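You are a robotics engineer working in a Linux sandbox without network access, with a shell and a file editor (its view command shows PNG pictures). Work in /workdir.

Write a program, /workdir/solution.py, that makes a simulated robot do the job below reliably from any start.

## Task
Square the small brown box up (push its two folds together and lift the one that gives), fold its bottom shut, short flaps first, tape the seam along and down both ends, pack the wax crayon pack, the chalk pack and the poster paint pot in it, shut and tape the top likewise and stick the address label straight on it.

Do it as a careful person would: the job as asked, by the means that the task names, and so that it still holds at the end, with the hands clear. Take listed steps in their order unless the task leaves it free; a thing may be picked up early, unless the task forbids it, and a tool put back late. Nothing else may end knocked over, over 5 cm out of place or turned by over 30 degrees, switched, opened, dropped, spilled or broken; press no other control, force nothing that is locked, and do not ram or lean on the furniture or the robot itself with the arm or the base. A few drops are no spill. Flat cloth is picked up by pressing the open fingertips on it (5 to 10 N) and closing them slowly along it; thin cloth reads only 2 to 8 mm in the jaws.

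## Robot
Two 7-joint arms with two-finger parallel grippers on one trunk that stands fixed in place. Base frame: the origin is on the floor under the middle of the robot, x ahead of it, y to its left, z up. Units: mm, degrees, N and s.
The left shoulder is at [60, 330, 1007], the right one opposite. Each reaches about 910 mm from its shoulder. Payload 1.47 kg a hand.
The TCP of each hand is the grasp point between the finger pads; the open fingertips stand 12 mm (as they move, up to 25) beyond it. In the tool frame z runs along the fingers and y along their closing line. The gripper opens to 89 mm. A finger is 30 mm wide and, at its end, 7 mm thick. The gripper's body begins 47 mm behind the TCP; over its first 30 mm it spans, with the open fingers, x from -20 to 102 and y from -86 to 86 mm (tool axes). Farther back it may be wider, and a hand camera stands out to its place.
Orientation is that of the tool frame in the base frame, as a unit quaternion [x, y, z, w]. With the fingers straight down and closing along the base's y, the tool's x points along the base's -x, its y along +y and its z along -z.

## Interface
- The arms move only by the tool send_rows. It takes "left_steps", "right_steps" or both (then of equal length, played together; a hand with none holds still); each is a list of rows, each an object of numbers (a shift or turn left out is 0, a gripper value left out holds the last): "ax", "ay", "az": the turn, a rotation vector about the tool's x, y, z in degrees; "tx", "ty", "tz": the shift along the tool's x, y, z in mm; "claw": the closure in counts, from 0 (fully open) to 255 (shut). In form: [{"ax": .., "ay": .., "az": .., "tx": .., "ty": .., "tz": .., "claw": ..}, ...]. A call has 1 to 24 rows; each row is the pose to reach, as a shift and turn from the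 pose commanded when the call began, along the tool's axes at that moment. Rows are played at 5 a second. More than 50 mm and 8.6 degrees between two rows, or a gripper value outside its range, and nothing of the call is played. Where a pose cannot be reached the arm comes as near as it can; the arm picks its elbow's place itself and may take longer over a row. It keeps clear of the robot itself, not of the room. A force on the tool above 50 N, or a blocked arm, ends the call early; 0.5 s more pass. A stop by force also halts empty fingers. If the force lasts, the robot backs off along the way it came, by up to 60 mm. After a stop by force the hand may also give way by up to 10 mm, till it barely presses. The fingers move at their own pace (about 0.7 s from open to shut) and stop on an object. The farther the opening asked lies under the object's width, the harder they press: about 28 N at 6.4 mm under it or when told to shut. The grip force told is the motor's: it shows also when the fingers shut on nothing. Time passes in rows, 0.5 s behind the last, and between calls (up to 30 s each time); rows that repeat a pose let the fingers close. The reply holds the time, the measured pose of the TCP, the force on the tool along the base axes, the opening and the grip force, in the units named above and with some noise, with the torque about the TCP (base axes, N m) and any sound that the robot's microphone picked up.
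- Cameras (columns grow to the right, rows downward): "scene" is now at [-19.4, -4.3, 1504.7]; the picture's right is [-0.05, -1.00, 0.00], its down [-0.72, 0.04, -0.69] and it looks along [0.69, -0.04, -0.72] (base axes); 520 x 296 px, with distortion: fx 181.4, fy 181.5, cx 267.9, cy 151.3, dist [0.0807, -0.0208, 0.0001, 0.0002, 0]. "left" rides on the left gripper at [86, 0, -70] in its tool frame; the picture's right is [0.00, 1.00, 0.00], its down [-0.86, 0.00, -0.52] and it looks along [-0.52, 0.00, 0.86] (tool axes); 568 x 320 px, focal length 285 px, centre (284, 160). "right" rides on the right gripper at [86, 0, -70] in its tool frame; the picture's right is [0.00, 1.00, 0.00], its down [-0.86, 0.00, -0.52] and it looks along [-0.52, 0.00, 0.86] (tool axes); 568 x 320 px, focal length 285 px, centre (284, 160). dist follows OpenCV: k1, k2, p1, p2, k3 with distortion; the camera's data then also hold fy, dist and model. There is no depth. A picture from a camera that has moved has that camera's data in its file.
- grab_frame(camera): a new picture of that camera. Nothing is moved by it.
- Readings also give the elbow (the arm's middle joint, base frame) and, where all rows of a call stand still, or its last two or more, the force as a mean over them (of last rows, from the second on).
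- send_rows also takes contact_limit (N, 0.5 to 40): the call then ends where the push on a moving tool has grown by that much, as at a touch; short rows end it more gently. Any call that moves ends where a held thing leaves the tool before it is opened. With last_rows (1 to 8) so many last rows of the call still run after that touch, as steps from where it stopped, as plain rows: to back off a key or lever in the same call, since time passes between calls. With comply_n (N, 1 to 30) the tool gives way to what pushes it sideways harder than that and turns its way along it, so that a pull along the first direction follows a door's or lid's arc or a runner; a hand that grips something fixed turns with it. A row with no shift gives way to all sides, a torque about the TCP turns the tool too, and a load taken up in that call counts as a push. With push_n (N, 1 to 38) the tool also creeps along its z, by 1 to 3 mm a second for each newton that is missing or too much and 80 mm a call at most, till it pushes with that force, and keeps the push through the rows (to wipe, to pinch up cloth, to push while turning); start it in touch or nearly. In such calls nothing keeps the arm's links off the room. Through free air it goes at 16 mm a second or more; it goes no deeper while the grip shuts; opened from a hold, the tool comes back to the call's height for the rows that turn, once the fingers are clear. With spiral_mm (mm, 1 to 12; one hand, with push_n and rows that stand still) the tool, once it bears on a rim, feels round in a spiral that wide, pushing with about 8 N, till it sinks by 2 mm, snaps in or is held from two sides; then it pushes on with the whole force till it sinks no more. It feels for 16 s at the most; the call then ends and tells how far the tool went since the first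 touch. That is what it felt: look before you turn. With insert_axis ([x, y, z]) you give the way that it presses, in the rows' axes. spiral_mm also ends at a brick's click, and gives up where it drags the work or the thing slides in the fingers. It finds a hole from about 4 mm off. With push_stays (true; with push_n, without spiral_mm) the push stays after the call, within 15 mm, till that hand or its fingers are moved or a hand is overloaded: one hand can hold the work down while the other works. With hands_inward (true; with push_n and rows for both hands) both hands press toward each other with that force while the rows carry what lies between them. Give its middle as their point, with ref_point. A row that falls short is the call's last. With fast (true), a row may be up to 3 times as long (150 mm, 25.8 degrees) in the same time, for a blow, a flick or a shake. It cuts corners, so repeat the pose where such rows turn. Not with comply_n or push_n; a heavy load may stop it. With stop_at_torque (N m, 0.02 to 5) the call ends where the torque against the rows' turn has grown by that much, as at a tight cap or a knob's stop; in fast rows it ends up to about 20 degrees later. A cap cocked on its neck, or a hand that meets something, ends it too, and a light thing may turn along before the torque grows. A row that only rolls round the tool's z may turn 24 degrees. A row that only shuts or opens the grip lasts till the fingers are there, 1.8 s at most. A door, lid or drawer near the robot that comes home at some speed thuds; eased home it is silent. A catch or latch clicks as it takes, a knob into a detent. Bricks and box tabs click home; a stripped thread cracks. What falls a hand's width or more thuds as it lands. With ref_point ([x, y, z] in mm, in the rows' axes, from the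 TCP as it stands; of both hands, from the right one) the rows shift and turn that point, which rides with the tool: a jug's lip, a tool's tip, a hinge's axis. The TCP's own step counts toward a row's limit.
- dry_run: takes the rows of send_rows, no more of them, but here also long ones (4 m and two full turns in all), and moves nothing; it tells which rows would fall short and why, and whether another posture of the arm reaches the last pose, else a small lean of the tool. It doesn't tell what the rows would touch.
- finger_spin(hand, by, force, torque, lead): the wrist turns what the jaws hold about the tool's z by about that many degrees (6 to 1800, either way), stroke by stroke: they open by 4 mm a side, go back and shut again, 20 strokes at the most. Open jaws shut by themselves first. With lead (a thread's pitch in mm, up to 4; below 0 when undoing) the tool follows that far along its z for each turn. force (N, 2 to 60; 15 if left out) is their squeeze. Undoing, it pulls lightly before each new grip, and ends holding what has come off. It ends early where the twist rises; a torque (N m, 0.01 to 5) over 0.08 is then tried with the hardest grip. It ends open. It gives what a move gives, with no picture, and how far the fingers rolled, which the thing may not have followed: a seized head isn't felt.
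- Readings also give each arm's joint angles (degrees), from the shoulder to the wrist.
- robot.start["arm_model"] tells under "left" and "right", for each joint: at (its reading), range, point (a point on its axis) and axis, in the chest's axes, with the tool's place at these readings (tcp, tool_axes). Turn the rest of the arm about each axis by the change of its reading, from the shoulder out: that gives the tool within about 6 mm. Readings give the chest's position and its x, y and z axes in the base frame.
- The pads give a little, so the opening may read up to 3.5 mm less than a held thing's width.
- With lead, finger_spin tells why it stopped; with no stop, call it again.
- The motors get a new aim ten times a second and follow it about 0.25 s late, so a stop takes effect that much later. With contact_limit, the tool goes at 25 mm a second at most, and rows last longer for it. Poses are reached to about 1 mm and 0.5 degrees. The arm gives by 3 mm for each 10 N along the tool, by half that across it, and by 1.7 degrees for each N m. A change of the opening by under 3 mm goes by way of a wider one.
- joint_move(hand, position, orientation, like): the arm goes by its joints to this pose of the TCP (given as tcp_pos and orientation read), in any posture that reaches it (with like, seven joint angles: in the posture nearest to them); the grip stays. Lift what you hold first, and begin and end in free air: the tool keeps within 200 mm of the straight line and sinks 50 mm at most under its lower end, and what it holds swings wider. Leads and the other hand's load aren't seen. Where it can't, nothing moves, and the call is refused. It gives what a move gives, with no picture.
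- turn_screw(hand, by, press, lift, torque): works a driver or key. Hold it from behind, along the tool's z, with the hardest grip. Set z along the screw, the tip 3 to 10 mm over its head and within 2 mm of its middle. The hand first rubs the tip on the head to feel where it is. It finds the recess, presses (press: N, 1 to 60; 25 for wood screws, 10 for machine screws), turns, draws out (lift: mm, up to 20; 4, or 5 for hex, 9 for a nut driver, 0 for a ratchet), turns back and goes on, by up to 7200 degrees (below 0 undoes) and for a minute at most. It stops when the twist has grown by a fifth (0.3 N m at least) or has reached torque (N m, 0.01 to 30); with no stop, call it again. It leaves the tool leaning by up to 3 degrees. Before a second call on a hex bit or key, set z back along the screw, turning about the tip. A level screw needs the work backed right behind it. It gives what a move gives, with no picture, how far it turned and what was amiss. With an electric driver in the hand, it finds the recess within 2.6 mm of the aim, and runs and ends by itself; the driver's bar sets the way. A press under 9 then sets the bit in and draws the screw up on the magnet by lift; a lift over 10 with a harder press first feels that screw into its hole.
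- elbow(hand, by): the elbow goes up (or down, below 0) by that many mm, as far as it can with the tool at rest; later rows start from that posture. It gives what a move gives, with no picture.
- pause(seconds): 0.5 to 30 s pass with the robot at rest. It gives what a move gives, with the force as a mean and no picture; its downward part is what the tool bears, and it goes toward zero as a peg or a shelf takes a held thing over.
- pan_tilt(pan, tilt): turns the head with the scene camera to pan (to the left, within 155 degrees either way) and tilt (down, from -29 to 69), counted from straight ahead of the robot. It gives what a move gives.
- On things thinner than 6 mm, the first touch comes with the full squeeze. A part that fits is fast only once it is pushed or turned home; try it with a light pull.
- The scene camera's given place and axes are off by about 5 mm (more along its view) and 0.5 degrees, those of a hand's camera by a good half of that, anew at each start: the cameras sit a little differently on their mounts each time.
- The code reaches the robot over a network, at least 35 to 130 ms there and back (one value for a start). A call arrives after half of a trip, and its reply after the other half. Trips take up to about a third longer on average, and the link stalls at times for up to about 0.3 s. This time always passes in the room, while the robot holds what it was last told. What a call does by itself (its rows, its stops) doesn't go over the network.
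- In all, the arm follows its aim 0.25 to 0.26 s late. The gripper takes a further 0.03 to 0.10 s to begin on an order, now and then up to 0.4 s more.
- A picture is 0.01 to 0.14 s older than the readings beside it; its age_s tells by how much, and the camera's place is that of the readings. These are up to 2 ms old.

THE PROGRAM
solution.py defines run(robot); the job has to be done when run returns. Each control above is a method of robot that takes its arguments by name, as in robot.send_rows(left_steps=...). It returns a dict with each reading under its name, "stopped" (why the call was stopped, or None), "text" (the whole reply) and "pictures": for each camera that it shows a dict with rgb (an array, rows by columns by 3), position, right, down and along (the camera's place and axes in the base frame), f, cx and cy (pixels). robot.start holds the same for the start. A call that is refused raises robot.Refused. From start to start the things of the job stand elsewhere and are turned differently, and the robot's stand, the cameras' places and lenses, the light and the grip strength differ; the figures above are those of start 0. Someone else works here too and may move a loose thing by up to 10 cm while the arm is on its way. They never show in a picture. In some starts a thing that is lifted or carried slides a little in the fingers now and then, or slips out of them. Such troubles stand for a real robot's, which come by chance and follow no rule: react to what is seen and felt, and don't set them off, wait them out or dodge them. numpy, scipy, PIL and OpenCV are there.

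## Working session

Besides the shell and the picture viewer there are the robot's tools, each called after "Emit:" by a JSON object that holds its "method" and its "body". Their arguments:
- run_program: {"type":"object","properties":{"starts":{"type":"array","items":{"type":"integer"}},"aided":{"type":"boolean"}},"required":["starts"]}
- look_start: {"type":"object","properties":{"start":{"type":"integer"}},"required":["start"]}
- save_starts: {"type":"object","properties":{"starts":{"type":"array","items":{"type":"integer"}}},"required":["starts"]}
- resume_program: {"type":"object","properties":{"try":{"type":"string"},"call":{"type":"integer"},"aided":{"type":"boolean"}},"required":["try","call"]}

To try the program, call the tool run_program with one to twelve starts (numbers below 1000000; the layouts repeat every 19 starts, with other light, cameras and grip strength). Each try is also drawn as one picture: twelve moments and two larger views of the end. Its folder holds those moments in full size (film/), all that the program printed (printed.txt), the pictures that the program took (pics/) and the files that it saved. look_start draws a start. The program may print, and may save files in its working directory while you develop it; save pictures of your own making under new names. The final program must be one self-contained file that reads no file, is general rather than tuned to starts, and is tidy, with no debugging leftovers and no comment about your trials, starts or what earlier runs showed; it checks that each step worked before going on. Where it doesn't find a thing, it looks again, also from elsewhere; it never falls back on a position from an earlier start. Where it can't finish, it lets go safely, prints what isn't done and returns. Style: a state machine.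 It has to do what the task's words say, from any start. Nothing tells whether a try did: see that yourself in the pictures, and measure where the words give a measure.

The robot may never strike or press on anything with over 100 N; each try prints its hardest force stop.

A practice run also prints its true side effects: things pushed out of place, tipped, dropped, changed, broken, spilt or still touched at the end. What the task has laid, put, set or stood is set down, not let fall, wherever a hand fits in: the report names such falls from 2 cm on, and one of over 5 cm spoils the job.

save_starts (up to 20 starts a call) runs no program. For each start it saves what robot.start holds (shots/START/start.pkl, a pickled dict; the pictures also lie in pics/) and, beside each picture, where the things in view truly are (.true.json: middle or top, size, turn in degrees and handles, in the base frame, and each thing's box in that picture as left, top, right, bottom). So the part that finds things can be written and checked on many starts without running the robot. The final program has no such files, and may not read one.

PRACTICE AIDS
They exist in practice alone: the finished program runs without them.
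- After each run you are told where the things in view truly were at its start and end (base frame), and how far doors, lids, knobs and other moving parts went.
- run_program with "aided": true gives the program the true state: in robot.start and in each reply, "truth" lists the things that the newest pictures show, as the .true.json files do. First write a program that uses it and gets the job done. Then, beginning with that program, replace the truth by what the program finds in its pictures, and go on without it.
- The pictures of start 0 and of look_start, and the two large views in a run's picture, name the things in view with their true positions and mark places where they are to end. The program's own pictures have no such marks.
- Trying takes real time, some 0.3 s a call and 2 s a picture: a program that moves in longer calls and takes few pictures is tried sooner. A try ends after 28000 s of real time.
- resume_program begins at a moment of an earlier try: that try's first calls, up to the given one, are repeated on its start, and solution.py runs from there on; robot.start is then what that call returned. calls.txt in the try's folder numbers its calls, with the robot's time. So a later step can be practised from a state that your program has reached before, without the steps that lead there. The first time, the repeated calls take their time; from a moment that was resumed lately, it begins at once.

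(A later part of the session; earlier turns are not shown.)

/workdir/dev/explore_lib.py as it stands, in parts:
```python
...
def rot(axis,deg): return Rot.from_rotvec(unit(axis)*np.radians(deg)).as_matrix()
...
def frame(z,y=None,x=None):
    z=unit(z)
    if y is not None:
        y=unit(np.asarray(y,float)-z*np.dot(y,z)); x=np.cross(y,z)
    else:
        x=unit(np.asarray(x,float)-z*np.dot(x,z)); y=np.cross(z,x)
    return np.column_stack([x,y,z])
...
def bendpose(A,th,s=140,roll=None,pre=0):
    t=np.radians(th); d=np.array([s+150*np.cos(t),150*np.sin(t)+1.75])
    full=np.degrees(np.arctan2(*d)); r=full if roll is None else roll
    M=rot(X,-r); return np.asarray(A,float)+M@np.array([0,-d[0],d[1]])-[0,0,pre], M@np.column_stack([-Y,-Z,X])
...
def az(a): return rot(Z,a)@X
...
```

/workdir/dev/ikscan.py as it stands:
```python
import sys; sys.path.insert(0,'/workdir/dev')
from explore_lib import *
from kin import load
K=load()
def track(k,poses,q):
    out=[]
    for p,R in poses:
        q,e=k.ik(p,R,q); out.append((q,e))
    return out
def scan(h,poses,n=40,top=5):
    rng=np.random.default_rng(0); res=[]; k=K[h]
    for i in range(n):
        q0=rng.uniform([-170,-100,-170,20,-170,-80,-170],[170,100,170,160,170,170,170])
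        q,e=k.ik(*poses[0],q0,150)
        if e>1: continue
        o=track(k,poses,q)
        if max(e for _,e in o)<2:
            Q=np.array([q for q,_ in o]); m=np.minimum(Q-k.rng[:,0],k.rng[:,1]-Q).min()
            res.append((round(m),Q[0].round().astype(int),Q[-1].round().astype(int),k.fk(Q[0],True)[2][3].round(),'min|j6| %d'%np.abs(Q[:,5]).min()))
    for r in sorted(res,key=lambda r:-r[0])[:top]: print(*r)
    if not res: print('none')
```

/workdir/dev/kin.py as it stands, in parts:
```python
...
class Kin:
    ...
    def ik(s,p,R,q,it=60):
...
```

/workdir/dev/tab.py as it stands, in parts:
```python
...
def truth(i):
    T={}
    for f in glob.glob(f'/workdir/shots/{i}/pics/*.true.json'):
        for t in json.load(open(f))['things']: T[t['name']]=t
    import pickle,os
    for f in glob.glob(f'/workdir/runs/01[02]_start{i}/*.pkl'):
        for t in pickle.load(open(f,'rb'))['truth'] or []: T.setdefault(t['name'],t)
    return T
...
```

```bash
cd /workdir && cat > /tmp/s.py <<'E'
import sys; sys.path.insert(0,'dev')
from ikscan import *
from tab import truth
def mix(a,b,k):
    return a[0]+(b[0]-a[0])*k, a[1]@Rot.from_rotvec(k*Rot.from_matrix(a[1].T@b[1]).as_rotvec()).as_matrix()
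def poses(i,beta,inside):
    b=truth(i)['small brown box']; e=az(b['yaw']); w=az(b['yaw']+90); A=np.array(b['centre'])*[1,1,0]-112*e+735.5*Z+10*e
    T=rot(Y,beta)
    def bp(A,w,th,roll=None):
        e=rot(Z,-90)@w; G=np.column_stack([w,-e,Z])
        p,R=bendpose([0,0,0],th,roll=roll); return A+G@p-(126.5-inside)*w,G@R@T
    p,R=bp(A,w,47,0); M=A+175*e; A2=np.array([680,M[1]+40,735.5])
    q=bp(A2,X,47)
    o=[(p-70*R[:,2],R),(p,R)]+[mix((p,R),q,k) for k in(.33,.66,1)]+[bp(A2,X,t) for t in(75,100,132,100,79)]
    L=az(146);N=az(56); C=np.array([625,np.clip(M[1]+28,-270,-160),985-inside])
    g=(C+77*N-28*L+15*L,frame(-Z,x=-L)@T); s=o[-1]
    o+=[mix(s,g,k) for k in np.linspace(0,1,9)[1:]]+[(g[0]-60*g[1][:,2],g[1])]
    return o
for i,bs in((16,(25,35)),(17,(35,)),(9,(22,)),(4,(45,)),(5,(0,10,20)),(15,(35,))):
  for beta in bs:
    P=poses(i,beta,14); o=track(K['right'],P,K['right'].ik(*P[0],[85,40,-50,150,-100,62,-85],150)[0])
    print(i,beta,'err',max(e for _,e in o).round(1),*[o[k][0].round().astype(int) for k in(0,4,7,9,13,17,18)])
E
time python /tmp/s.py
```

```text
16 25 err 31.5 [  90   37  -52  153 -112   63  -81] [ 105   48  -73  145 -122   67 -140] [  87   51  -48  134 -103   62 -105] [  98   44  -63  142 -114   68 -131] [  96   37  -87  123 -116    4 -171] [  30   75 -113   21  -91  -92 -142] [  33   63  -83   21 -124  -88 -139]
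16 35 err 2.3 [ 88  38 -49 146 -97  62 -93] [  98   53  -63  140 -110   76 -141] [  84   53  -45  128  -90   66 -114] [  93   50  -56  136 -102   75 -133] [  99   49  -88  125 -108    8 -168] [  35   77 -117   26  -94  -86 -141] [  37   74 -124   26  -91  -92 -141]
17 35 err 0.3 [  83   40  -57  163 -120   64  -68] [  89   67  -69  147 -120   72 -116] [  78   57  -52  138 -106   61  -94] [  87   60  -64  144 -114   69 -111] [  94   39  -87  129 -138   15 -148] [  44   67  -83   47 -129  -71 -149] [  48   63  -86   48 -132  -75 -148]
9 22 err 33.7 [  90   35  -53  161 -105   65  -80] [  98   54  -79  153 -139   67 -121] [  77   49  -51  144 -124   67  -89] [  91   45  -70  151 -133   70 -115] [  89   29  -85  122 -151    4 -145] [  21   72 -109   12  -89  -93 -141] [  25   65  -72   17 -128  -92 -142]
4 45 err 0.3 [  66   54  -59  152 -153   73  -49] [  93   72  -65  138 -100   73 -129] [  84   62  -52  128  -81   60 -112] [  91   66  -60  135  -92   70 -125] [  96   39  -81  131 -116   31 -165] [  57   75 -100   67 -117  -63 -157] [  63   72 -104   70 -120  -67 -156]
5 0 err 102.7 [ 94  37 -45 143 -89  65 -98] [ 128   24 -108  149 -155   47 -149] [ 145  -35 -131  152 -172   90 -135] [ 137    2 -116  152 -156   63 -148] [  66   23  -62  105 -146  -21 -156] [  16   66  -13   17 -168  -91 -135] [  16   57   -7   21 -173  -85 -132]
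5 10 err 71.5 [  91   41  -42  134  -75   67 -108] [ 117   24  -91  151 -144   62 -151] [  78   38  -44  143 -130   69  -98] [  95   18  -67  150 -141   70 -139] [  85   29  -82  115 -124  -12 -173] [  32   59  -59   41 -135  -81 -148] [  27   61  -77   24 -116  -92 -144]
5 20 err 41.5 [  87   45  -40  124  -63   71 -117] [ 106   35  -75  148 -131   70 -146] [  82   44  -44  138 -113   67 -103] [  95   33  -61  146 -124   72 -134] [  93   36  -87  120 -122   -3 -167] [  24   72  -95   12 -103  -92 -138] [  31   65  -84   22 -118  -92 -142]
15 35 err 31.3 [ 92  38 -46 143 -93  63 -97] [  99   51  -59  133 -105   78 -151] [  86   55  -42  119  -82   69 -123] [  94   50  -51  128  -96   77 -143] [  95   92 -105  109 -105  -31 -140] [  35   76 -123   13  -90  -88 -128] [  38   71 -125   13  -90  -93 -128]
real	0m2.773s
user	0m2.394s
sys	0m0.243s
```

```bash
cd /workdir && cat > /tmp/s.py <<'E'
import sys; sys.path.insert(0,'dev')
from ikscan import *
from tab import truth
def mix(a,b,k):
    return a[0]+(b[0]-a[0])*k, a[1]@Rot.from_rotvec(k*Rot.from_matrix(a[1].T@b[1]).as_rotvec()).as_matrix()
def poses(i,inside):
    b=truth(i)['small brown box']; e=az(b['yaw']); w=az(b['yaw']+90); A=np.array(b['centre'])*[1,1,0]-112*e+735.5*Z+10*e
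    beta=np.clip(b['yaw']+90+38,15,45)
    T=rot(Y,beta)
    def bp(A,w,th,roll=None):
        e=rot(Z,-90)@w; G=np.column_stack([w,-e,Z])
        p,R=bendpose([0,0,0],th,roll=roll); return A+G@p-(126.5-inside)*w,G@R@T
    p,R=bp(A,w,47,0); M=A+175*e; w2=az(np.clip(b['yaw']+90,-20,8)); A2=np.array([660,M[1]+40,735.5])
    q=bp(A2,w2,47)
    o=[(p-60*R[:,2],R),(p,R)]+[mix((p,R),q,k) for k in(.33,.66,1)]+[bp(A2,w2,t) for t in(75,100,132,100,79)]
    L=az(146);N=az(56); C=np.array([625,np.clip(M[1]+28,-270,-160),985-inside])
    g=(C-77*N+28*L-15*L,frame(-Z,x=L)@T); s=o[-1]
    ks=np.linspace(0,1,9)[1:]
    tr=[(mix(s,g,k)[0]+Z*(25*k+70*np.sin(np.pi*k)),mix(s,g,k)[1]) for k in ks]
    # box corners in tool frame
    th=np.radians(79); Rr=s[1]; G=np.column_stack([w2,rot(Z,-90)@w2,Z]); p0,R0=bp(A2,w2,79,0)
    cs=np.array([A2+G@[k,a,c] for k in(-126.5,126.5) for a,c in((0,0),(223,0),(223+153*np.cos(th),153*np.sin(th)),(153*np.cos(th),153*np.sin(th)))]); ct=(cs-p0)@R0
    info=[(int((ct@R.T+p)[:,2].min()),int((ct@R.T+p)[:,1].max()),int((ct@R.T+p)[:,1].min()),int((ct@R.T+p)[:,0].max())) for p,R in tr]
    if i==16: print(info, (ct@g[1].T+g[0]).mean(0),C)
    return beta,o+tr+[g,(g[0]-50*g[1][:,2],g[1])]
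for i in(16,17,9,4,5,15,14,7):
    beta,P=poses(i,10); o=track(K['right'],P,K['right'].ik(*P[0],[85,40,-50,150,-100,62,-85],150)[0])
    print(i,beta,'err',max(e for _,e in o).round(1),*[o[k][0].round().astype(int) for k in(0,4,9,11,13,15,18)])
E
time python /tmp/s.py
```

```text
[(762, -109, -411, 807), (784, -111, -429, 817), (799, -88, -459, 813), (793, -79, -465, 797), (766, -94, -439, 781), (749, -132, -387, 783), (746, -122, -384, 788), (757, -132, -365, 794)] [ 648. -249.  858.] [ 625. -230.  975.]
16 38.0 err 0.3 [ 86  39 -48 144 -93  61 -95] [ 100   52  -61  142 -106   81 -142] [  95   49  -54  137  -97   79 -134] [  89   35  -56  116  -64   82 -160] [  57   33  -36   82  -36  103 -170] [  26   44  -24   47   -5  124 -166] [   8   40  -21   62   29  115 -155]
17 39.0 err 6.7 [  82   40  -57  160 -115   62  -73] [  90   66  -66  149 -114   76 -116] [  88   59  -61  147 -108   73 -112] [  94   34  -73  130  -72   67 -153] [  61   27  -49   95  -39   92 -172] [  20   39  -21   55  -11  119 -170] [   2   42  -18   58   26  117 -157]
9 25.0 err 0.3 [  89   35  -53  159 -102   64  -83] [ 103   44  -74  150 -115   69 -146] [  94   41  -63  146 -107   71 -135] [  94   26  -68  126  -70   72 -161] [  63   23  -46   97  -40   90 -171] [  35   30  -34   72   -8  104 -169] [  19   31  -34   78   25  100 -161]
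4 45.0 err 22.1 [  65   55  -59  151 -154   72  -48] [  93   71  -63  146 -106   78 -116] [  92   63  -60  143 -101   74 -112] [  79   95  -66  147 -122  103  -78] [  40  110  -89  122 -122  144  -62] [   9  107 -121   80 -124  164  -70] [  -9   97 -171   46 -138  166 -115]
5 15.0 err 0.3 [  88   43  -41  130  -70   68 -112] [ 111   38  -72  138  -98   63 -173] [ 104   40  -62  135  -92   64 -156] [  97   32  -64  116  -58   73 -170] [  73   28  -51   92  -33   89 -171] [  55   30  -51   78   -2   97 -166] [  41   26  -51   90   26   88 -159]
15 42.0 err 16.9 [  89   40  -45  137  -84   64 -103] [ 100   54  -57  135 -101   84 -146] [  95   52  -50  129  -92   83 -139] [  86   42  -50  104  -58   88 -162] [  55   44  -32   64  -33  114 -171] [  28   53  -26   31    3  134 -162] [  -5   42   10   60   19  112 -140]
14 45.0 err 22.0 [  86   37  -55  158 -110   62  -79] [  92   67  -62  146 -108   82 -118] [  90   59  -57  143 -102   78 -114] [  78   90  -65  148 -125  107  -81] [  40  111  -90  122 -121  143  -61] [   9  107 -122   80 -123  164  -70] [ -10   97 -171   46 -137  166 -115]
7 45.0 err 18.6 [  83   40  -51  145 -103   59  -89] [  97   61  -60  142 -105   83 -129] [  94   56  -54  138  -97   80 -124] [  87   81  -66  149 -130  103  -91] [  50  105  -87  129 -132  144  -69] [  18  105 -116   87 -133  165  -73] [  -4   99 -165   50 -142  167 -112]
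real	0m1.856s
user	0m1.638s
sys	0m0.194s
```

```bash
cd /workdir && cat > /tmp/s.py <<'E'
import sys; sys.path.insert(0,'dev')
from ikscan import *
from tab import truth
def mix(a,b,k):
    return a[0]+(b[0]-a[0])*k, a[1]@Rot.from_rotvec(k*Rot.from_matrix(a[1].T@b[1]).as_rotvec()).as_matrix()
def poses(i,inside=10,S=70,beta=30):
    b=truth(i)['small brown box']; e=az(b['yaw']); M=np.array(b['centre'])*[1,1,0]+75*e+735.5*Z; wa=min(b['yaw']+90,3); w=az(wa); e=az(wa-90); A=M-177*e
    T=rot(Y,beta)@rot(Z,180)
    def bp(A,w,th,r):
        e=rot(Z,-90)@w; G=np.column_stack([w,-e,Z])
        p,R=bendpose([0,0,0],th,s=S,roll=r); return A+G@p-(126.5-inside)*w,G@R@T
    p,R=bp(A,w,47,0); w2=az(np.clip(wa,-15,0)); A2=np.array([660,M[1]+40,735.5])
    q=bp(A2,w2,47,64)
    o=[(p-60*R[:,2],R),(p,R)]+[mix((p,R),q,k) for k in(.33,.66,1)]+[bp(A2,w2,t,r) for t,r in((75,50),(100,37),(132,19),(100,37),(79,48))]
    L=az(146);N=az(56); C=np.array([625,np.clip(M[1]+28,-270,-160),985-inside])
    g=(C+77*N+(112-S-15)*L,frame(-Z,x=-L)@T); s=o[-1]
    ks=np.linspace(0,1,9)[1:]
    tr=[(mix(s,g,k)[0]+Z*(20*k+60*np.sin(np.pi*k)),mix(s,g,k)[1]) for k in ks]
    th=np.radians(79); G=np.column_stack([w2,rot(Z,-90)@w2,Z]); p0,R0=bp(A2,w2,79,0)
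    cs=np.array([A2+G@[k,a,c] for k in(-126.5,126.5) for a,c in((0,0),(223,0),(223+153*np.cos(th),153*np.sin(th)),(153*np.cos(th),153*np.sin(th)))]); ct=(cs-p0)@R0
    info=[(int((ct@R.T+p)[:,2].min()),int((ct@R.T+p)[:,1].max()),int((ct@R.T+p)[:,1].min()),int((ct@R.T+p)[:,0].max())) for p,R in tr]
    if i==16: print(info, (ct@g[1].T+g[0]).mean(0),C,[x[0] for x in o])
    return beta,o+tr+[g,(g[0]-50*g[1][:,2],g[1])]
for i in(16,17,9,4,5,15,14,7):
    beta,P=poses(i); o=track(K['right'],P,K['right'].ik(*P[0],[85,40,-50,150,-100,62,95],150)[0])
    print(i,beta,'err',max(e for _,e in o).round(1),*[o[k][0].round().astype(int) for k in(0,4,9,11,13,15,18)])
E
time python /tmp/s.py
```

```text
[(725, -122, -366, 818), (720, -118, -363, 840), (718, -115, -361, 852), (719, -113, -358, 854), (721, -112, -355, 846), (726, -111, -352, 829), (735, -112, -349, 804), (752, -113, -346, 773)] [ 627. -230.  858.] [ 625. -232.  975.] [array([ 505., -225.,  847.]), array([ 556., -255.,  847.]), array([ 552., -236.,  877.]), array([ 548., -216.,  908.]), array([ 544., -195.,  939.]), array([ 544., -178.,  913.]), array([ 544., -165.,  881.]), array([ 544., -154.,  833.]), array([ 544., -165.,  881.]), array([ 544., -175.,  908.])]
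16 30 err 0.3 [ 91  38 -46 143 -95  63  84] [  98   55  -54  140 -105   77   41] [ 95  53 -48 134 -97  75  47] [ 104   21  -69  140 -115   59   18] [ 113  -13  -80  133 -108   56  -27] [128 -19 -95 118 -80  53 -63] [ 150  -36 -109   99  -67   71  -87]
17 30 err 0.3 [  91   36  -55  163 -114   65  106] [  90   66  -59  149 -115   74   64] [  89   59  -55  146 -109   71   68] [ 110   33  -90  148 -134   46   40] [ 111   34 -105  131 -124    7   10] [  79   62 -103  101 -115  -47   12] [  49   69  -93   54 -119  -78   26]
9 30 err 0.3 [ 90  36 -47 147 -85  65  82] [  90   55  -55  140 -100   75   37] [ 87  54 -49 133 -92  74  43] [  98   22  -69  140 -111   60   16] [ 109  -19  -78  135 -110   64  -30] [119 -24 -87 121 -85  59 -64] [ 140  -37 -103  102  -69   71  -88]
4 30 err 0.3 [  86   39  -53  151 -114   61  100] [  96   61  -58  146 -110   74   54] [  94   56  -54  142 -103   71   59] [ 111   27  -85  146 -125   51   30] [ 121   22 -108  134 -108   19  -11] [ 122    3 -105  125  -62   30  -73] [ 144  -30 -111  103  -62   64  -91]
5 30 err 0.2 [ 78  58 -37  98 -50  81  49] [ 92  53 -47 127 -90  81  20] [ 87  55 -42 118 -81  80  28] [ 91  27 -52 128 -96  65   6] [ 89   8 -56 125 -90  50 -28] [ 80   9 -55 117 -56  38 -71] [  62   21  -44  103  -15   45 -114]
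15 30 err 0.3 [ 95  39 -43 138 -89  64  79] [ 100   54  -51  133 -100   77   31] [ 96  54 -45 125 -91  76  37] [  99   26  -57  131 -104   59   12] [ 96  11 -62 124 -90  43 -26] [ 83  15 -55 113 -48  36 -74] [  63   28  -40   93  -12   51 -111]
14 30 err 0.3 [  95   33  -51  160 -106   66   99] [  95   60  -58  146 -110   75   53] [  93   55  -52  142 -103   73   57] [ 111   24  -84  146 -125   53   28] [ 125   19 -110  134 -108   23  -13] [ 126    2 -108  124  -63   30  -73] [ 145  -28 -113  103  -61   63  -91]
7 30 err 0.3 [  91   38  -48  146 -101   62   89] [  98   56  -55  141 -105   76   42] [ 95  53 -49 135 -97  74  48] [ 105   21  -71  141 -116   58   19] [ 115  -20  -80  134 -111   62  -29] [126 -25 -90 119 -85  59 -63] [ 147  -38 -105   99  -70   73  -86]
real	0m1.158s
user	0m1.220s
sys	0m0.102s
```

```bash
cd /workdir; ls; ls dev; ls runs | tail -50; cat dev/explore_lib.py
```

```text
all_scene.png
dev
m.png
m2.png
pics
runs
shots
solution.py
start0
e1.py
e10.py
e11.py
e12.py
e13.py
e14.py
e15.py
e16.py
e17.py
e18.py
e19.py
e2.py
e20.py
e21.py
e22.py
e23.py
e24.py
e25.py
e3.py
e4.py
e5.py
e6.py
e7.py
e8.py
e9.py
explore_lib.py
g.py
hand.py
ikscan.py
kin.py
mont.py
tab.py
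vis.py
003_start16
004_start16
005_start16
006_start16
007_start16
008_start16
009_start16
010_start0
010_start1
010_start10
010_start11
010_start2
010_start3
010_start4
010_start5
010_start6
010_start7
010_start8
010_start9
011_start16
012_start12
012_start13
012_start14
012_start15
012_start17
012_start18
013_start16
014_start16
015_start16
016_start16
017_start16
018_start16
019_start16
020_start16
021_start16
022_start16
023_start16
024_start16
025_start16
026_start16
027_start16
028_start16
029_start16
030_start16
031_start16
032_start16
033_start16
034_start16
035_start16
036_start16
import numpy as np, cv2, pickle, time
from scipy.spatial.transform import Rotation as Rot, Slerp
np.set_printoptions(precision=1, suppress=True, linewidth=160)
def unit(v):
    v=np.asarray(v,float); return v/np.linalg.norm(v)
def rot(axis,deg): return Rot.from_rotvec(unit(axis)*np.radians(deg)).as_matrix()
X,Y,Z=np.eye(3)
def frame(z,y=None,x=None):
    z=unit(z)
    if y is not None:
        y=unit(np.asarray(y,float)-z*np.dot(y,z)); x=np.cross(y,z)
    else:
        x=unit(np.asarray(x,float)-z*np.dot(x,z)); y=np.cross(z,x)
    return np.column_stack([x,y,z])
DOWN=frame(-Z,Y)
class Bot:
    def __init__(s,robot):
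        s.r=robot; s.last=robot.start; s.cmd={}
        for h in('left','right'): s.cmd[h]=s.meas(h)
        s.n=0
    def meas(s,h):
        return np.array(s.last[h+'_tcp_pos'],float),Rot.from_quat(s.last[h+'_orientation']).as_matrix()
    def force(s,h): return np.array(s.last[h+'_contact_force'])
    def take(s,r):
        s.last={**s.last,**r}; return r
    def rows(s,h,poses,claw=None):
        p0,R0=s.cmd[h]; out=[]
        for i,(p,R) in enumerate(poses):
            t=R0.T@(p-p0); a=Rot.from_matrix(R0.T@R).as_rotvec(degrees=True)
            d=dict(tx=t[0],ty=t[1],tz=t[2],ax=a[0],ay=a[1],az=a[2])
            d={k:float(v) for k,v in d.items()}
            if claw is not None: d['claw']=claw
            out.append(d)
        return out
    def play(s,paths,claw={},**kw):
        n=len(next(iter(paths.values())))
        for i in range(0,n,24):
            a={h+'_steps':s.rows(h,P[i:i+24],claw.get(h)) for h,P in paths.items()}
            r=s.take(s.r.send_rows(**a,**kw))
            for h,P in paths.items():
                s.cmd[h]=P[i:i+24][-1]
                if r['stopped'] or np.linalg.norm(s.meas(h)[0]-s.cmd[h][0])>12 or 'push_n' in kw or 'comply_n' in kw: s.cmd[h]=s.meas(h)
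                if np.linalg.norm(s.meas(h)[0]-P[i:i+24][-1][0])>25 and not r['stopped']: print('SHORT',h,[l for l in r['text'].split('\n') if 'row' in l]); return r
            if r['stopped']:
                print('STOP',r['stopped'][:175]) if 'as much as' not in r['stopped'] else 0; return r
        return r
    def go(s,step=45,turn=8,claw={},**kw):
        goals={h:kw.pop(h) for h in('left','right') if h in kw}
        n=1
        for h,(p,R) in goals.items():
            p0,R0=s.cmd[h]
            n=max(n,int(np.ceil(np.linalg.norm(p-p0)/step)),int(np.ceil(Rot.from_matrix(R0.T@R).magnitude()*57.3/turn)))
        paths={}
        for h,(p,R) in goals.items():
            p0,R0=s.cmd[h]; rv=Rot.from_matrix(R0.T@R).as_rotvec()
            paths[h]=[(p0+(np.asarray(p,float)-p0)*k/n,R0@Rot.from_rotvec(rv*k/n).as_matrix()) for k in range(1,n+1)]
        return s.play(paths,claw,**kw)
    def grip(s,**claw):
        return s.play({h:[s.cmd[h]] for h in claw},claw)
    def snap(s,cam,name=None):
        r=s.take(s.r.grab_frame(camera=cam)); p=r['pictures'][cam]
        if name:
            cv2.imwrite(f'{name}.png',p['rgb'][:,:,::-1]); pickle.dump({'pic':p,'truth':r.get('truth'),'r':{k:v for k,v in r.items() if k not in('pictures','truth')}},open(f'{name}.pkl','wb'))
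        return p
    def state(s,tag=''):
        print(tag,'t=%.1f'%s.last['clock'],*[f"| {h[0]} {s.meas(h)[0]} F{s.force(h)} w{s.last[h+'_gripper_width']} g{s.last[h+'_gripper_force']}" for h in('left','right')])
CAM=np.array([86.,0,-70]); CAMR=np.column_stack([[0,1,0],[-.856,0,-.517],[-.517,0,.856]])
def cam_pose(eye,target,right):
    a=unit(np.asarray(target,float)-eye); r=unit(np.asarray(right,float)-a*np.dot(right,a)); C=np.column_stack([r,np.cross(a,r),a])
    R=Rot.from_matrix(C@CAMR.T).as_matrix()
    return np.asarray(eye,float)-R@CAM,R
def things(r):
    t=r.get('truth'); 
    if isinstance(t,dict): t=t.get('things',t)
    return {a['name']:a for a in t}
def jmove(b,h,p,R,like=None):
    kw={} if like is None else {'like':[float(a) for a in like]}
    r=b.take(b.r.joint_move(hand=h,position=[float(a) for a in p],orientation=[float(a) for a in Rot.from_matrix(R).as_quat()],**kw))
    b.cmd[h]=b.meas(h); return r
OUT=frame(-Z,-Y)
def lean(az,tilt,roll=0):
    """fingers down, leaned by tilt toward azimuth az, camera outward, then rolled"""
    return rot(Z,az)@rot(Y,-tilt)@OUT@rot(Z,roll)
def boxstate(r):
    T=things(r); o=[]
    for n,t in T.items():
        if n=='small brown box': o.append(f"box{t['centre']} yaw{t['yaw']} tilt{t['tilt']}")
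        elif 'now' in t: o.append(''.join(w[0] for w in n.split()[3:]).replace('f','F',1) if 0 else ' '.join(w[:2] for w in n.split()[3:])+'=%.0f'%t['now'])
    return '; '.join(o)
def tip(p,R,d=25): return (np.asarray(p,float)-R[:,2]*d,R)
def gunstate(r):
    T=things(r)
    return [ {k:v for k,v in t.items() if k not in('box','foot_top_z')} for n,t in T.items() if 'tape' in n]
def wrench(b,h):
    r=b.take(b.r.pause(seconds=1)); print('   F',b.force(h),'T',r[h+'_torque'],'w',r[h+'_gripper_width'],r[h+'_gripper_force'])
def smooth(b,h,p,R,step=20,turn=5,**kw):
    p0,R0=b.cmd[h]; rv=Rot.from_matrix(R0.T@R).as_rotvec(); p=np.asarray(p,float)
    n=max(2,int(np.ceil(1.57*max(np.linalg.norm(p-p0)/step,np.linalg.norm(rv)*57.3/turn))))
    s=(1-np.cos(np.pi*np.arange(1,n+1)/n))/2
    return b.play({h:[(p0+(p-p0)*k,R0@Rot.from_rotvec(rv*k).as_matrix()) for k in s]},**kw)
GU=-178
def gp(c,az,th):
    zt=rot(Z,az)@X; w=-zt; u0=-Z; v0=np.cross(w,u0)
    t=np.radians(th); u=u0*np.cos(t)+v0*np.sin(t); v=np.cross(w,u)
    return np.asarray(c,float)+(GU*u+33*v), np.column_stack([u,-v,-w])
def gs(b):
    print('   gun',[(t['centre'],t['yaw'],t['tilt'],t.get('handles')) for t in gunstate(b.last)],'T',b.last['right_torque'], [l for l in b.last['text'].split('\n') if 'sound' in l or 'hear' in l])
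def pickgun(b,roller,yaw):
    Rg=rot(Z,yaw)@OUT
    u,v=rot(Z,yaw)@X,rot(Z,yaw)@Y
    g=np.array(roller)+GU*u+33*v
    jmove(b,'right',g+[0,0,150],Rg,[0,0,0,90,0,90,0])
    b.grip(right=140)
    b.go(right=(g+[0,0,1],Rg),step=20); b.state('down')
    b.grip(right=255)
    smooth(b,'right',g+[0,0,70],rot(u,15)@Rg,10,3); b.state(); b.snap('right','a1'); gs(b)
    smooth(b,'right',[660,-380,960],rot(u,70)@Rg,25,6); b.state(); gs(b)
def claw_of(w): return float(np.clip(255*(1-w/89.),0,255))
def dual(b,pts,step=10,**kw):
    """pts: list of dict hand->(p,R); densified"""
    paths={h:[] for h in pts[0]}; cur={h:b.cmd[h] for h in paths}
    for g in pts:
        n=1
        for h,(p,R) in g.items():
            n=max(n,int(np.ceil(np.linalg.norm(p-cur[h][0])/step)),int(np.ceil(Rot.from_matrix(cur[h][1].T@R).magnitude()*57.3/6)))
        for h,(p,R) in g.items():
            p0,R0=cur[h]; rv=Rot.from_matrix(R0.T@R).as_rotvec()
            paths[h]+=[(p0+(p-p0)*k/n,R0@Rot.from_rotvec(rv*k/n).as_matrix()) for k in range(1,n+1)]
            cur[h]=(np.asarray(p,float),R)
    return b.play(paths,**kw)
def rep(b,tag=''):
    b.state(tag); print('     ',boxstate(b.last))
def bs(r):
    T=things(r); o=[]
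    t=T.get('small brown box')
    if t: o.append(f"box{[round(a) for a in t['centre']]} y{t['yaw']:.0f} t{t['tilt']}")
    for n,t in sorted(T.items()):
        if 'now' in t and ('flap' in n and abs(t['now'])>1.5 or n.endswith('right wall') or (n.endswith('left wall') and 'small brown box right wall' not in T)): o.append(''.join(w[0] for w in n.split()[3:5])+'=%.0f'%t['now'])
    return ' '.join(o)
def rep(b,tag='',hands='lr'):
    f=lambda v:' '.join('%.0f'%a for a in v)
    print(tag,'t%.0f'%b.last['clock'],*[f"|{h[0]} {f(b.meas(h)[0])} F {f(b.force(h))} w{b.last[h+'_gripper_width']:.0f}" for h in('left','right') if h[0] in hands],'|',bs(b.last))
def J(b,h): return np.round(b.last[h+'_joint angles']).astype(int)
def bendpose(A,th,s=140,roll=None,pre=0):
    t=np.radians(th); d=np.array([s+150*np.cos(t),150*np.sin(t)+1.75])
    full=np.degrees(np.arctan2(*d)); r=full if roll is None else roll
    M=rot(X,-r); return np.asarray(A,float)+M@np.array([0,-d[0],d[1]])-[0,0,pre], M@np.column_stack([-Y,-Z,X])
def touchpose(R,pt,n,w=13):
    """TCP such that the fingertip corner furthest along n lies at pt (side offset kept central)"""
    k=R.T@n; c=np.array([15*np.tanh(k[0]*12),w/2*np.tanh(k[1]*12),26.])
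    return np.asarray(pt,float)-R@c,R
def flappose(R,hinge,d,phi,r,w=13):
    t=np.radians(phi); along=d*np.sin(t)+Z*np.cos(t); n=d*np.cos(t)-Z*np.sin(t)
    return touchpose(R,hinge+r*along-1.75*n,n,w)
def az(a): return rot(Z,a)@X
def tool(L,along,across,roll=0):
    """fingers down, wrist displaced by angles toward L and toward L turned -90; camera toward -L (then rolled)"""
    N=rot(Z,-90)@L
    z=-unit(Z+np.tan(np.radians(along))*L+np.tan(np.radians(across))*N)
    return frame(z,x=-L)@rot(Z,roll)
def boxframe(b):
    b.snap('scene'); T=things(b.last); t=T['small brown box']; L=az(t['yaw']+180); N=rot(Z,-90)@L
    c=np.array(t['centre'])
    if 'small brown box inside' in T and (np.array(T['small brown box inside']['top'])-c)@N<0: N=-N
    C=c+76.75*N; C[2]=c[2]+50.7
    return C,L,rot(Z,-90)@L
def rollpose(C,L,S,phi,back=0,dip=20,r=50,inset=14):
    """pinch of the long flap on side S (unit, from the seam outward) at its end L"""
    t=np.radians(phi); up=Z*np.cos(t)-S*np.sin(t); d=np.radians(dip)
    z=-L*np.cos(d)-up*np.sin(d)
    return C+76.75*S+r*up+(110-inset)*L-back*z, frame(z,x=up)
def snd(b): return [l for l in b.last['text'].split('\n') if 'sound' in l or 'hear' in l or 'microphone' in l]
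def push(b,h,n,axis,**kw):
    R=b.cmd[h][1]
    return b.play({h:[b.cmd[h]]*kw.pop('rows',6)},push_n=n,insert_axis=[float(a) for a in R.T@axis],**kw)
def putgun(b,roller,yaw):
    Rg=rot(Z,yaw)@OUT; u,v=rot(Z,yaw)@X,rot(Z,yaw)@Y; g=np.array(roller)+GU*u+33*v
    R0=b.cmd['right'][1]; smooth(b,'right',[600,-420,1080],R0@Rot.from_rotvec(.55*Rot.from_matrix(R0.T@Rg).as_rotvec()).as_matrix(),35,7); print(J(b,'right'))
    smooth(b,'right',g+[0,0,70],rot(u,15)@Rg,25,6)
    smooth(b,'right',g+[0,0,8],Rg,10,3)
    b.go(right=(g-[0,0,10],Rg),step=5,contact_limit=6); rep(b,'gun down','r'); gs(b)
    b.grip(right=140); b.go(right=(g+[0,0,200],Rg)); b.snap('right'); gs(b)
def up(b,h,d): b.go(**{h:(b.cmd[h][0]+d*Z,b.cmd[h][1])},step=25)
```

```bash
cd /workdir; for f in dev/e9.py dev/e10.py dev/e11.py; do echo "#### $f"; cat $f; done
```

```text
#### dev/e9.py
def run(robot):
    b=Bot(robot)
    RL=rot(Y,-28)@rot(X,-10)@OUT; RR=rot(X,-9)@rot(Z,-90)@OUT
    jmove(b,'left',[550,50,980],RL,[0,0,0,90,0,90,0])
    jmove(b,'right',[600,-460,980],RR,[0,0,0,90,0,90,0])
    b.grip(left=255,right=255)
    b.snap('scene')
    Q=lambda p:(np.asarray(p,float)-RR@np.array([-15,0,26.]),RR)
    b.go(left=tip([678,-58,780],RL),right=Q([665,-458,780])); rep(b)
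    b.go(left=tip([678,-58,720],RL),contact_limit=3); rep(b,'ltouch')
    b.go(right=Q([665,-458,720]),contact_limit=3); rep(b,'rtouch')
    pl=b.cmd['left'][0]+[0,0,.5]; pr=b.cmd['right'][0]+[0,0,1.5]
    b.go(left=(pl+[0,-12,0],RL),right=(pr,RR)); rep(b,'lin')
    pl=b.cmd['left'][0]
    b.go(right=(pr+[0,40,0],RR),contact_limit=3); rep(b,'rin'); p0=b.cmd['right'][0]
    b.go(right=(p0+[0,26,0],RR),step=8); rep(b,'comp'); b.snap('right','r0')
    for a,m in [(2,30),(4,32),(8,32),(12,30)]:
        t=np.radians(a)
        dual(b,[dict(right=(p0+[0,150*(1-np.cos(t))+m,150*np.sin(t)],RR))]); rep(b,a)
    if things(b.last)['small brown box right wall']['now']<4: return
    for a,m in [(20,18),(30,14),(45,11),(60,11),(75,11),(90,11)]:
        t=np.radians(a)
        dual(b,[dict(right=(p0+[0,150*(1-np.cos(t))+m,150*np.sin(t)-3],RR))]); rep(b,a)
        if a in(30,75): b.snap('scene'); b.snap('right','r%d'%a)
    for a,m in [(75,0),(60,-10),(45,-20),(35,-30)]:
        t=np.radians(a)
        dual(b,[dict(right=(p0+[0,150*(1-np.cos(t))+m,150*np.sin(t)+5],RR))]); rep(b,a)
    b.go(right=(b.cmd['right'][0]+[0,-20,100],RR),left=(pl+[-20,20,150],RL),step=20); rep(b)
    b.snap('scene'); rep(b)
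#### dev/e10.py
def run(robot):
    b=Bot(robot)
    b.go(left=(np.array([450,250,1050.]),b.cmd['left'][1]))
    A=np.array([582,-84+2,735.5])
    p,R=bendpose(A,49.2,roll=0)
    b.go(right=(np.array([560,-400,1000.]),b.cmd['right'][1]))
    jmove(b,'right',p+[-110,0,60],R,[0,0,0,60,0,0,90]); print(J(b,'right'))
    b.grip(right=claw_of(55))
    b.go(right=(p+[-110,0,0],R)); print(J(b,'right')); b.snap('right','p0'); b.snap('scene')
    b.go(right=(p,R),step=25); rep(b,'in','r'); print(J(b,'right'))
    b.grip(right=255); rep(b,'pinch','r')
    A2=np.array([582,-200,736.5])
    dual(b,[dict(right=bendpose(A+(A2-A)*k+[0,0,2],49.2,roll=64.3*k)) for k in np.linspace(0,1,9)[1:]],step=25); rep(b,'rolled','r'); print(J(b,'right'))
    for a in[60,75,90,105,120,135,150]:
        dual(b,[dict(right=bendpose(A2,a,pre=2))],step=12); rep(b,a,'r'); print('   T',b.last['right_torque'])
    b.snap('scene'); b.snap('right','p1')
    for a in[135,120,105,90,75,60]:
        dual(b,[dict(right=bendpose(A2,a,pre=1))],step=12); rep(b,a,'r')
#### dev/e11.py
def run(robot):
    b=Bot(robot); b.snap('scene')
    A2=np.array([582,-200,736.5])
    b.take(robot.pause(seconds=20)); rep(b,'held','r')
    dual(b,[dict(right=bendpose(A2,a,pre=1)) for a in(120,105,90,75,60)],step=15); rep(b,'back','r')
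    b.take(robot.pause(seconds=5)); rep(b,'wait','r')
    R0=np.column_stack([-Y,-Z,X])
    goal=np.array([640,-230,0])+rot(Z,60)@np.array([77,-30,0])+[0,0,732+253-36]
    pts=[]
    p0=b.cmd['right'][0]
    for k in np.linspace(0,1,10)[1:]:
        R=rot(Z,60*k)@rot(Y,90*k)@rot(X,-58*(1-k))@R0
        pts.append(dict(right=(p0+(goal-p0)*k+[0,0,20*k+60*np.sin(np.pi*k)],R)))
    dual(b,pts,step=20); rep(b,'up','r'); print(J(b,'right'))
    b.go(right=(goal-[0,0,10],b.cmd['right'][1]),contact_limit=3); rep(b,'down','r')
    b.grip(right=claw_of(40)); rep(b,'open','r')
    b.go(right=(b.cmd['right'][0]+[0,0,120],b.cmd['right'][1])); b.snap('scene'); b.snap('right','s0'); rep(b,'off','r')
    for n,t in things(b.last).items():
        if 'box' in n: print(n[15:],{k:v for k,v in t.items() if k in('centre','pivot','axis','now')})
```

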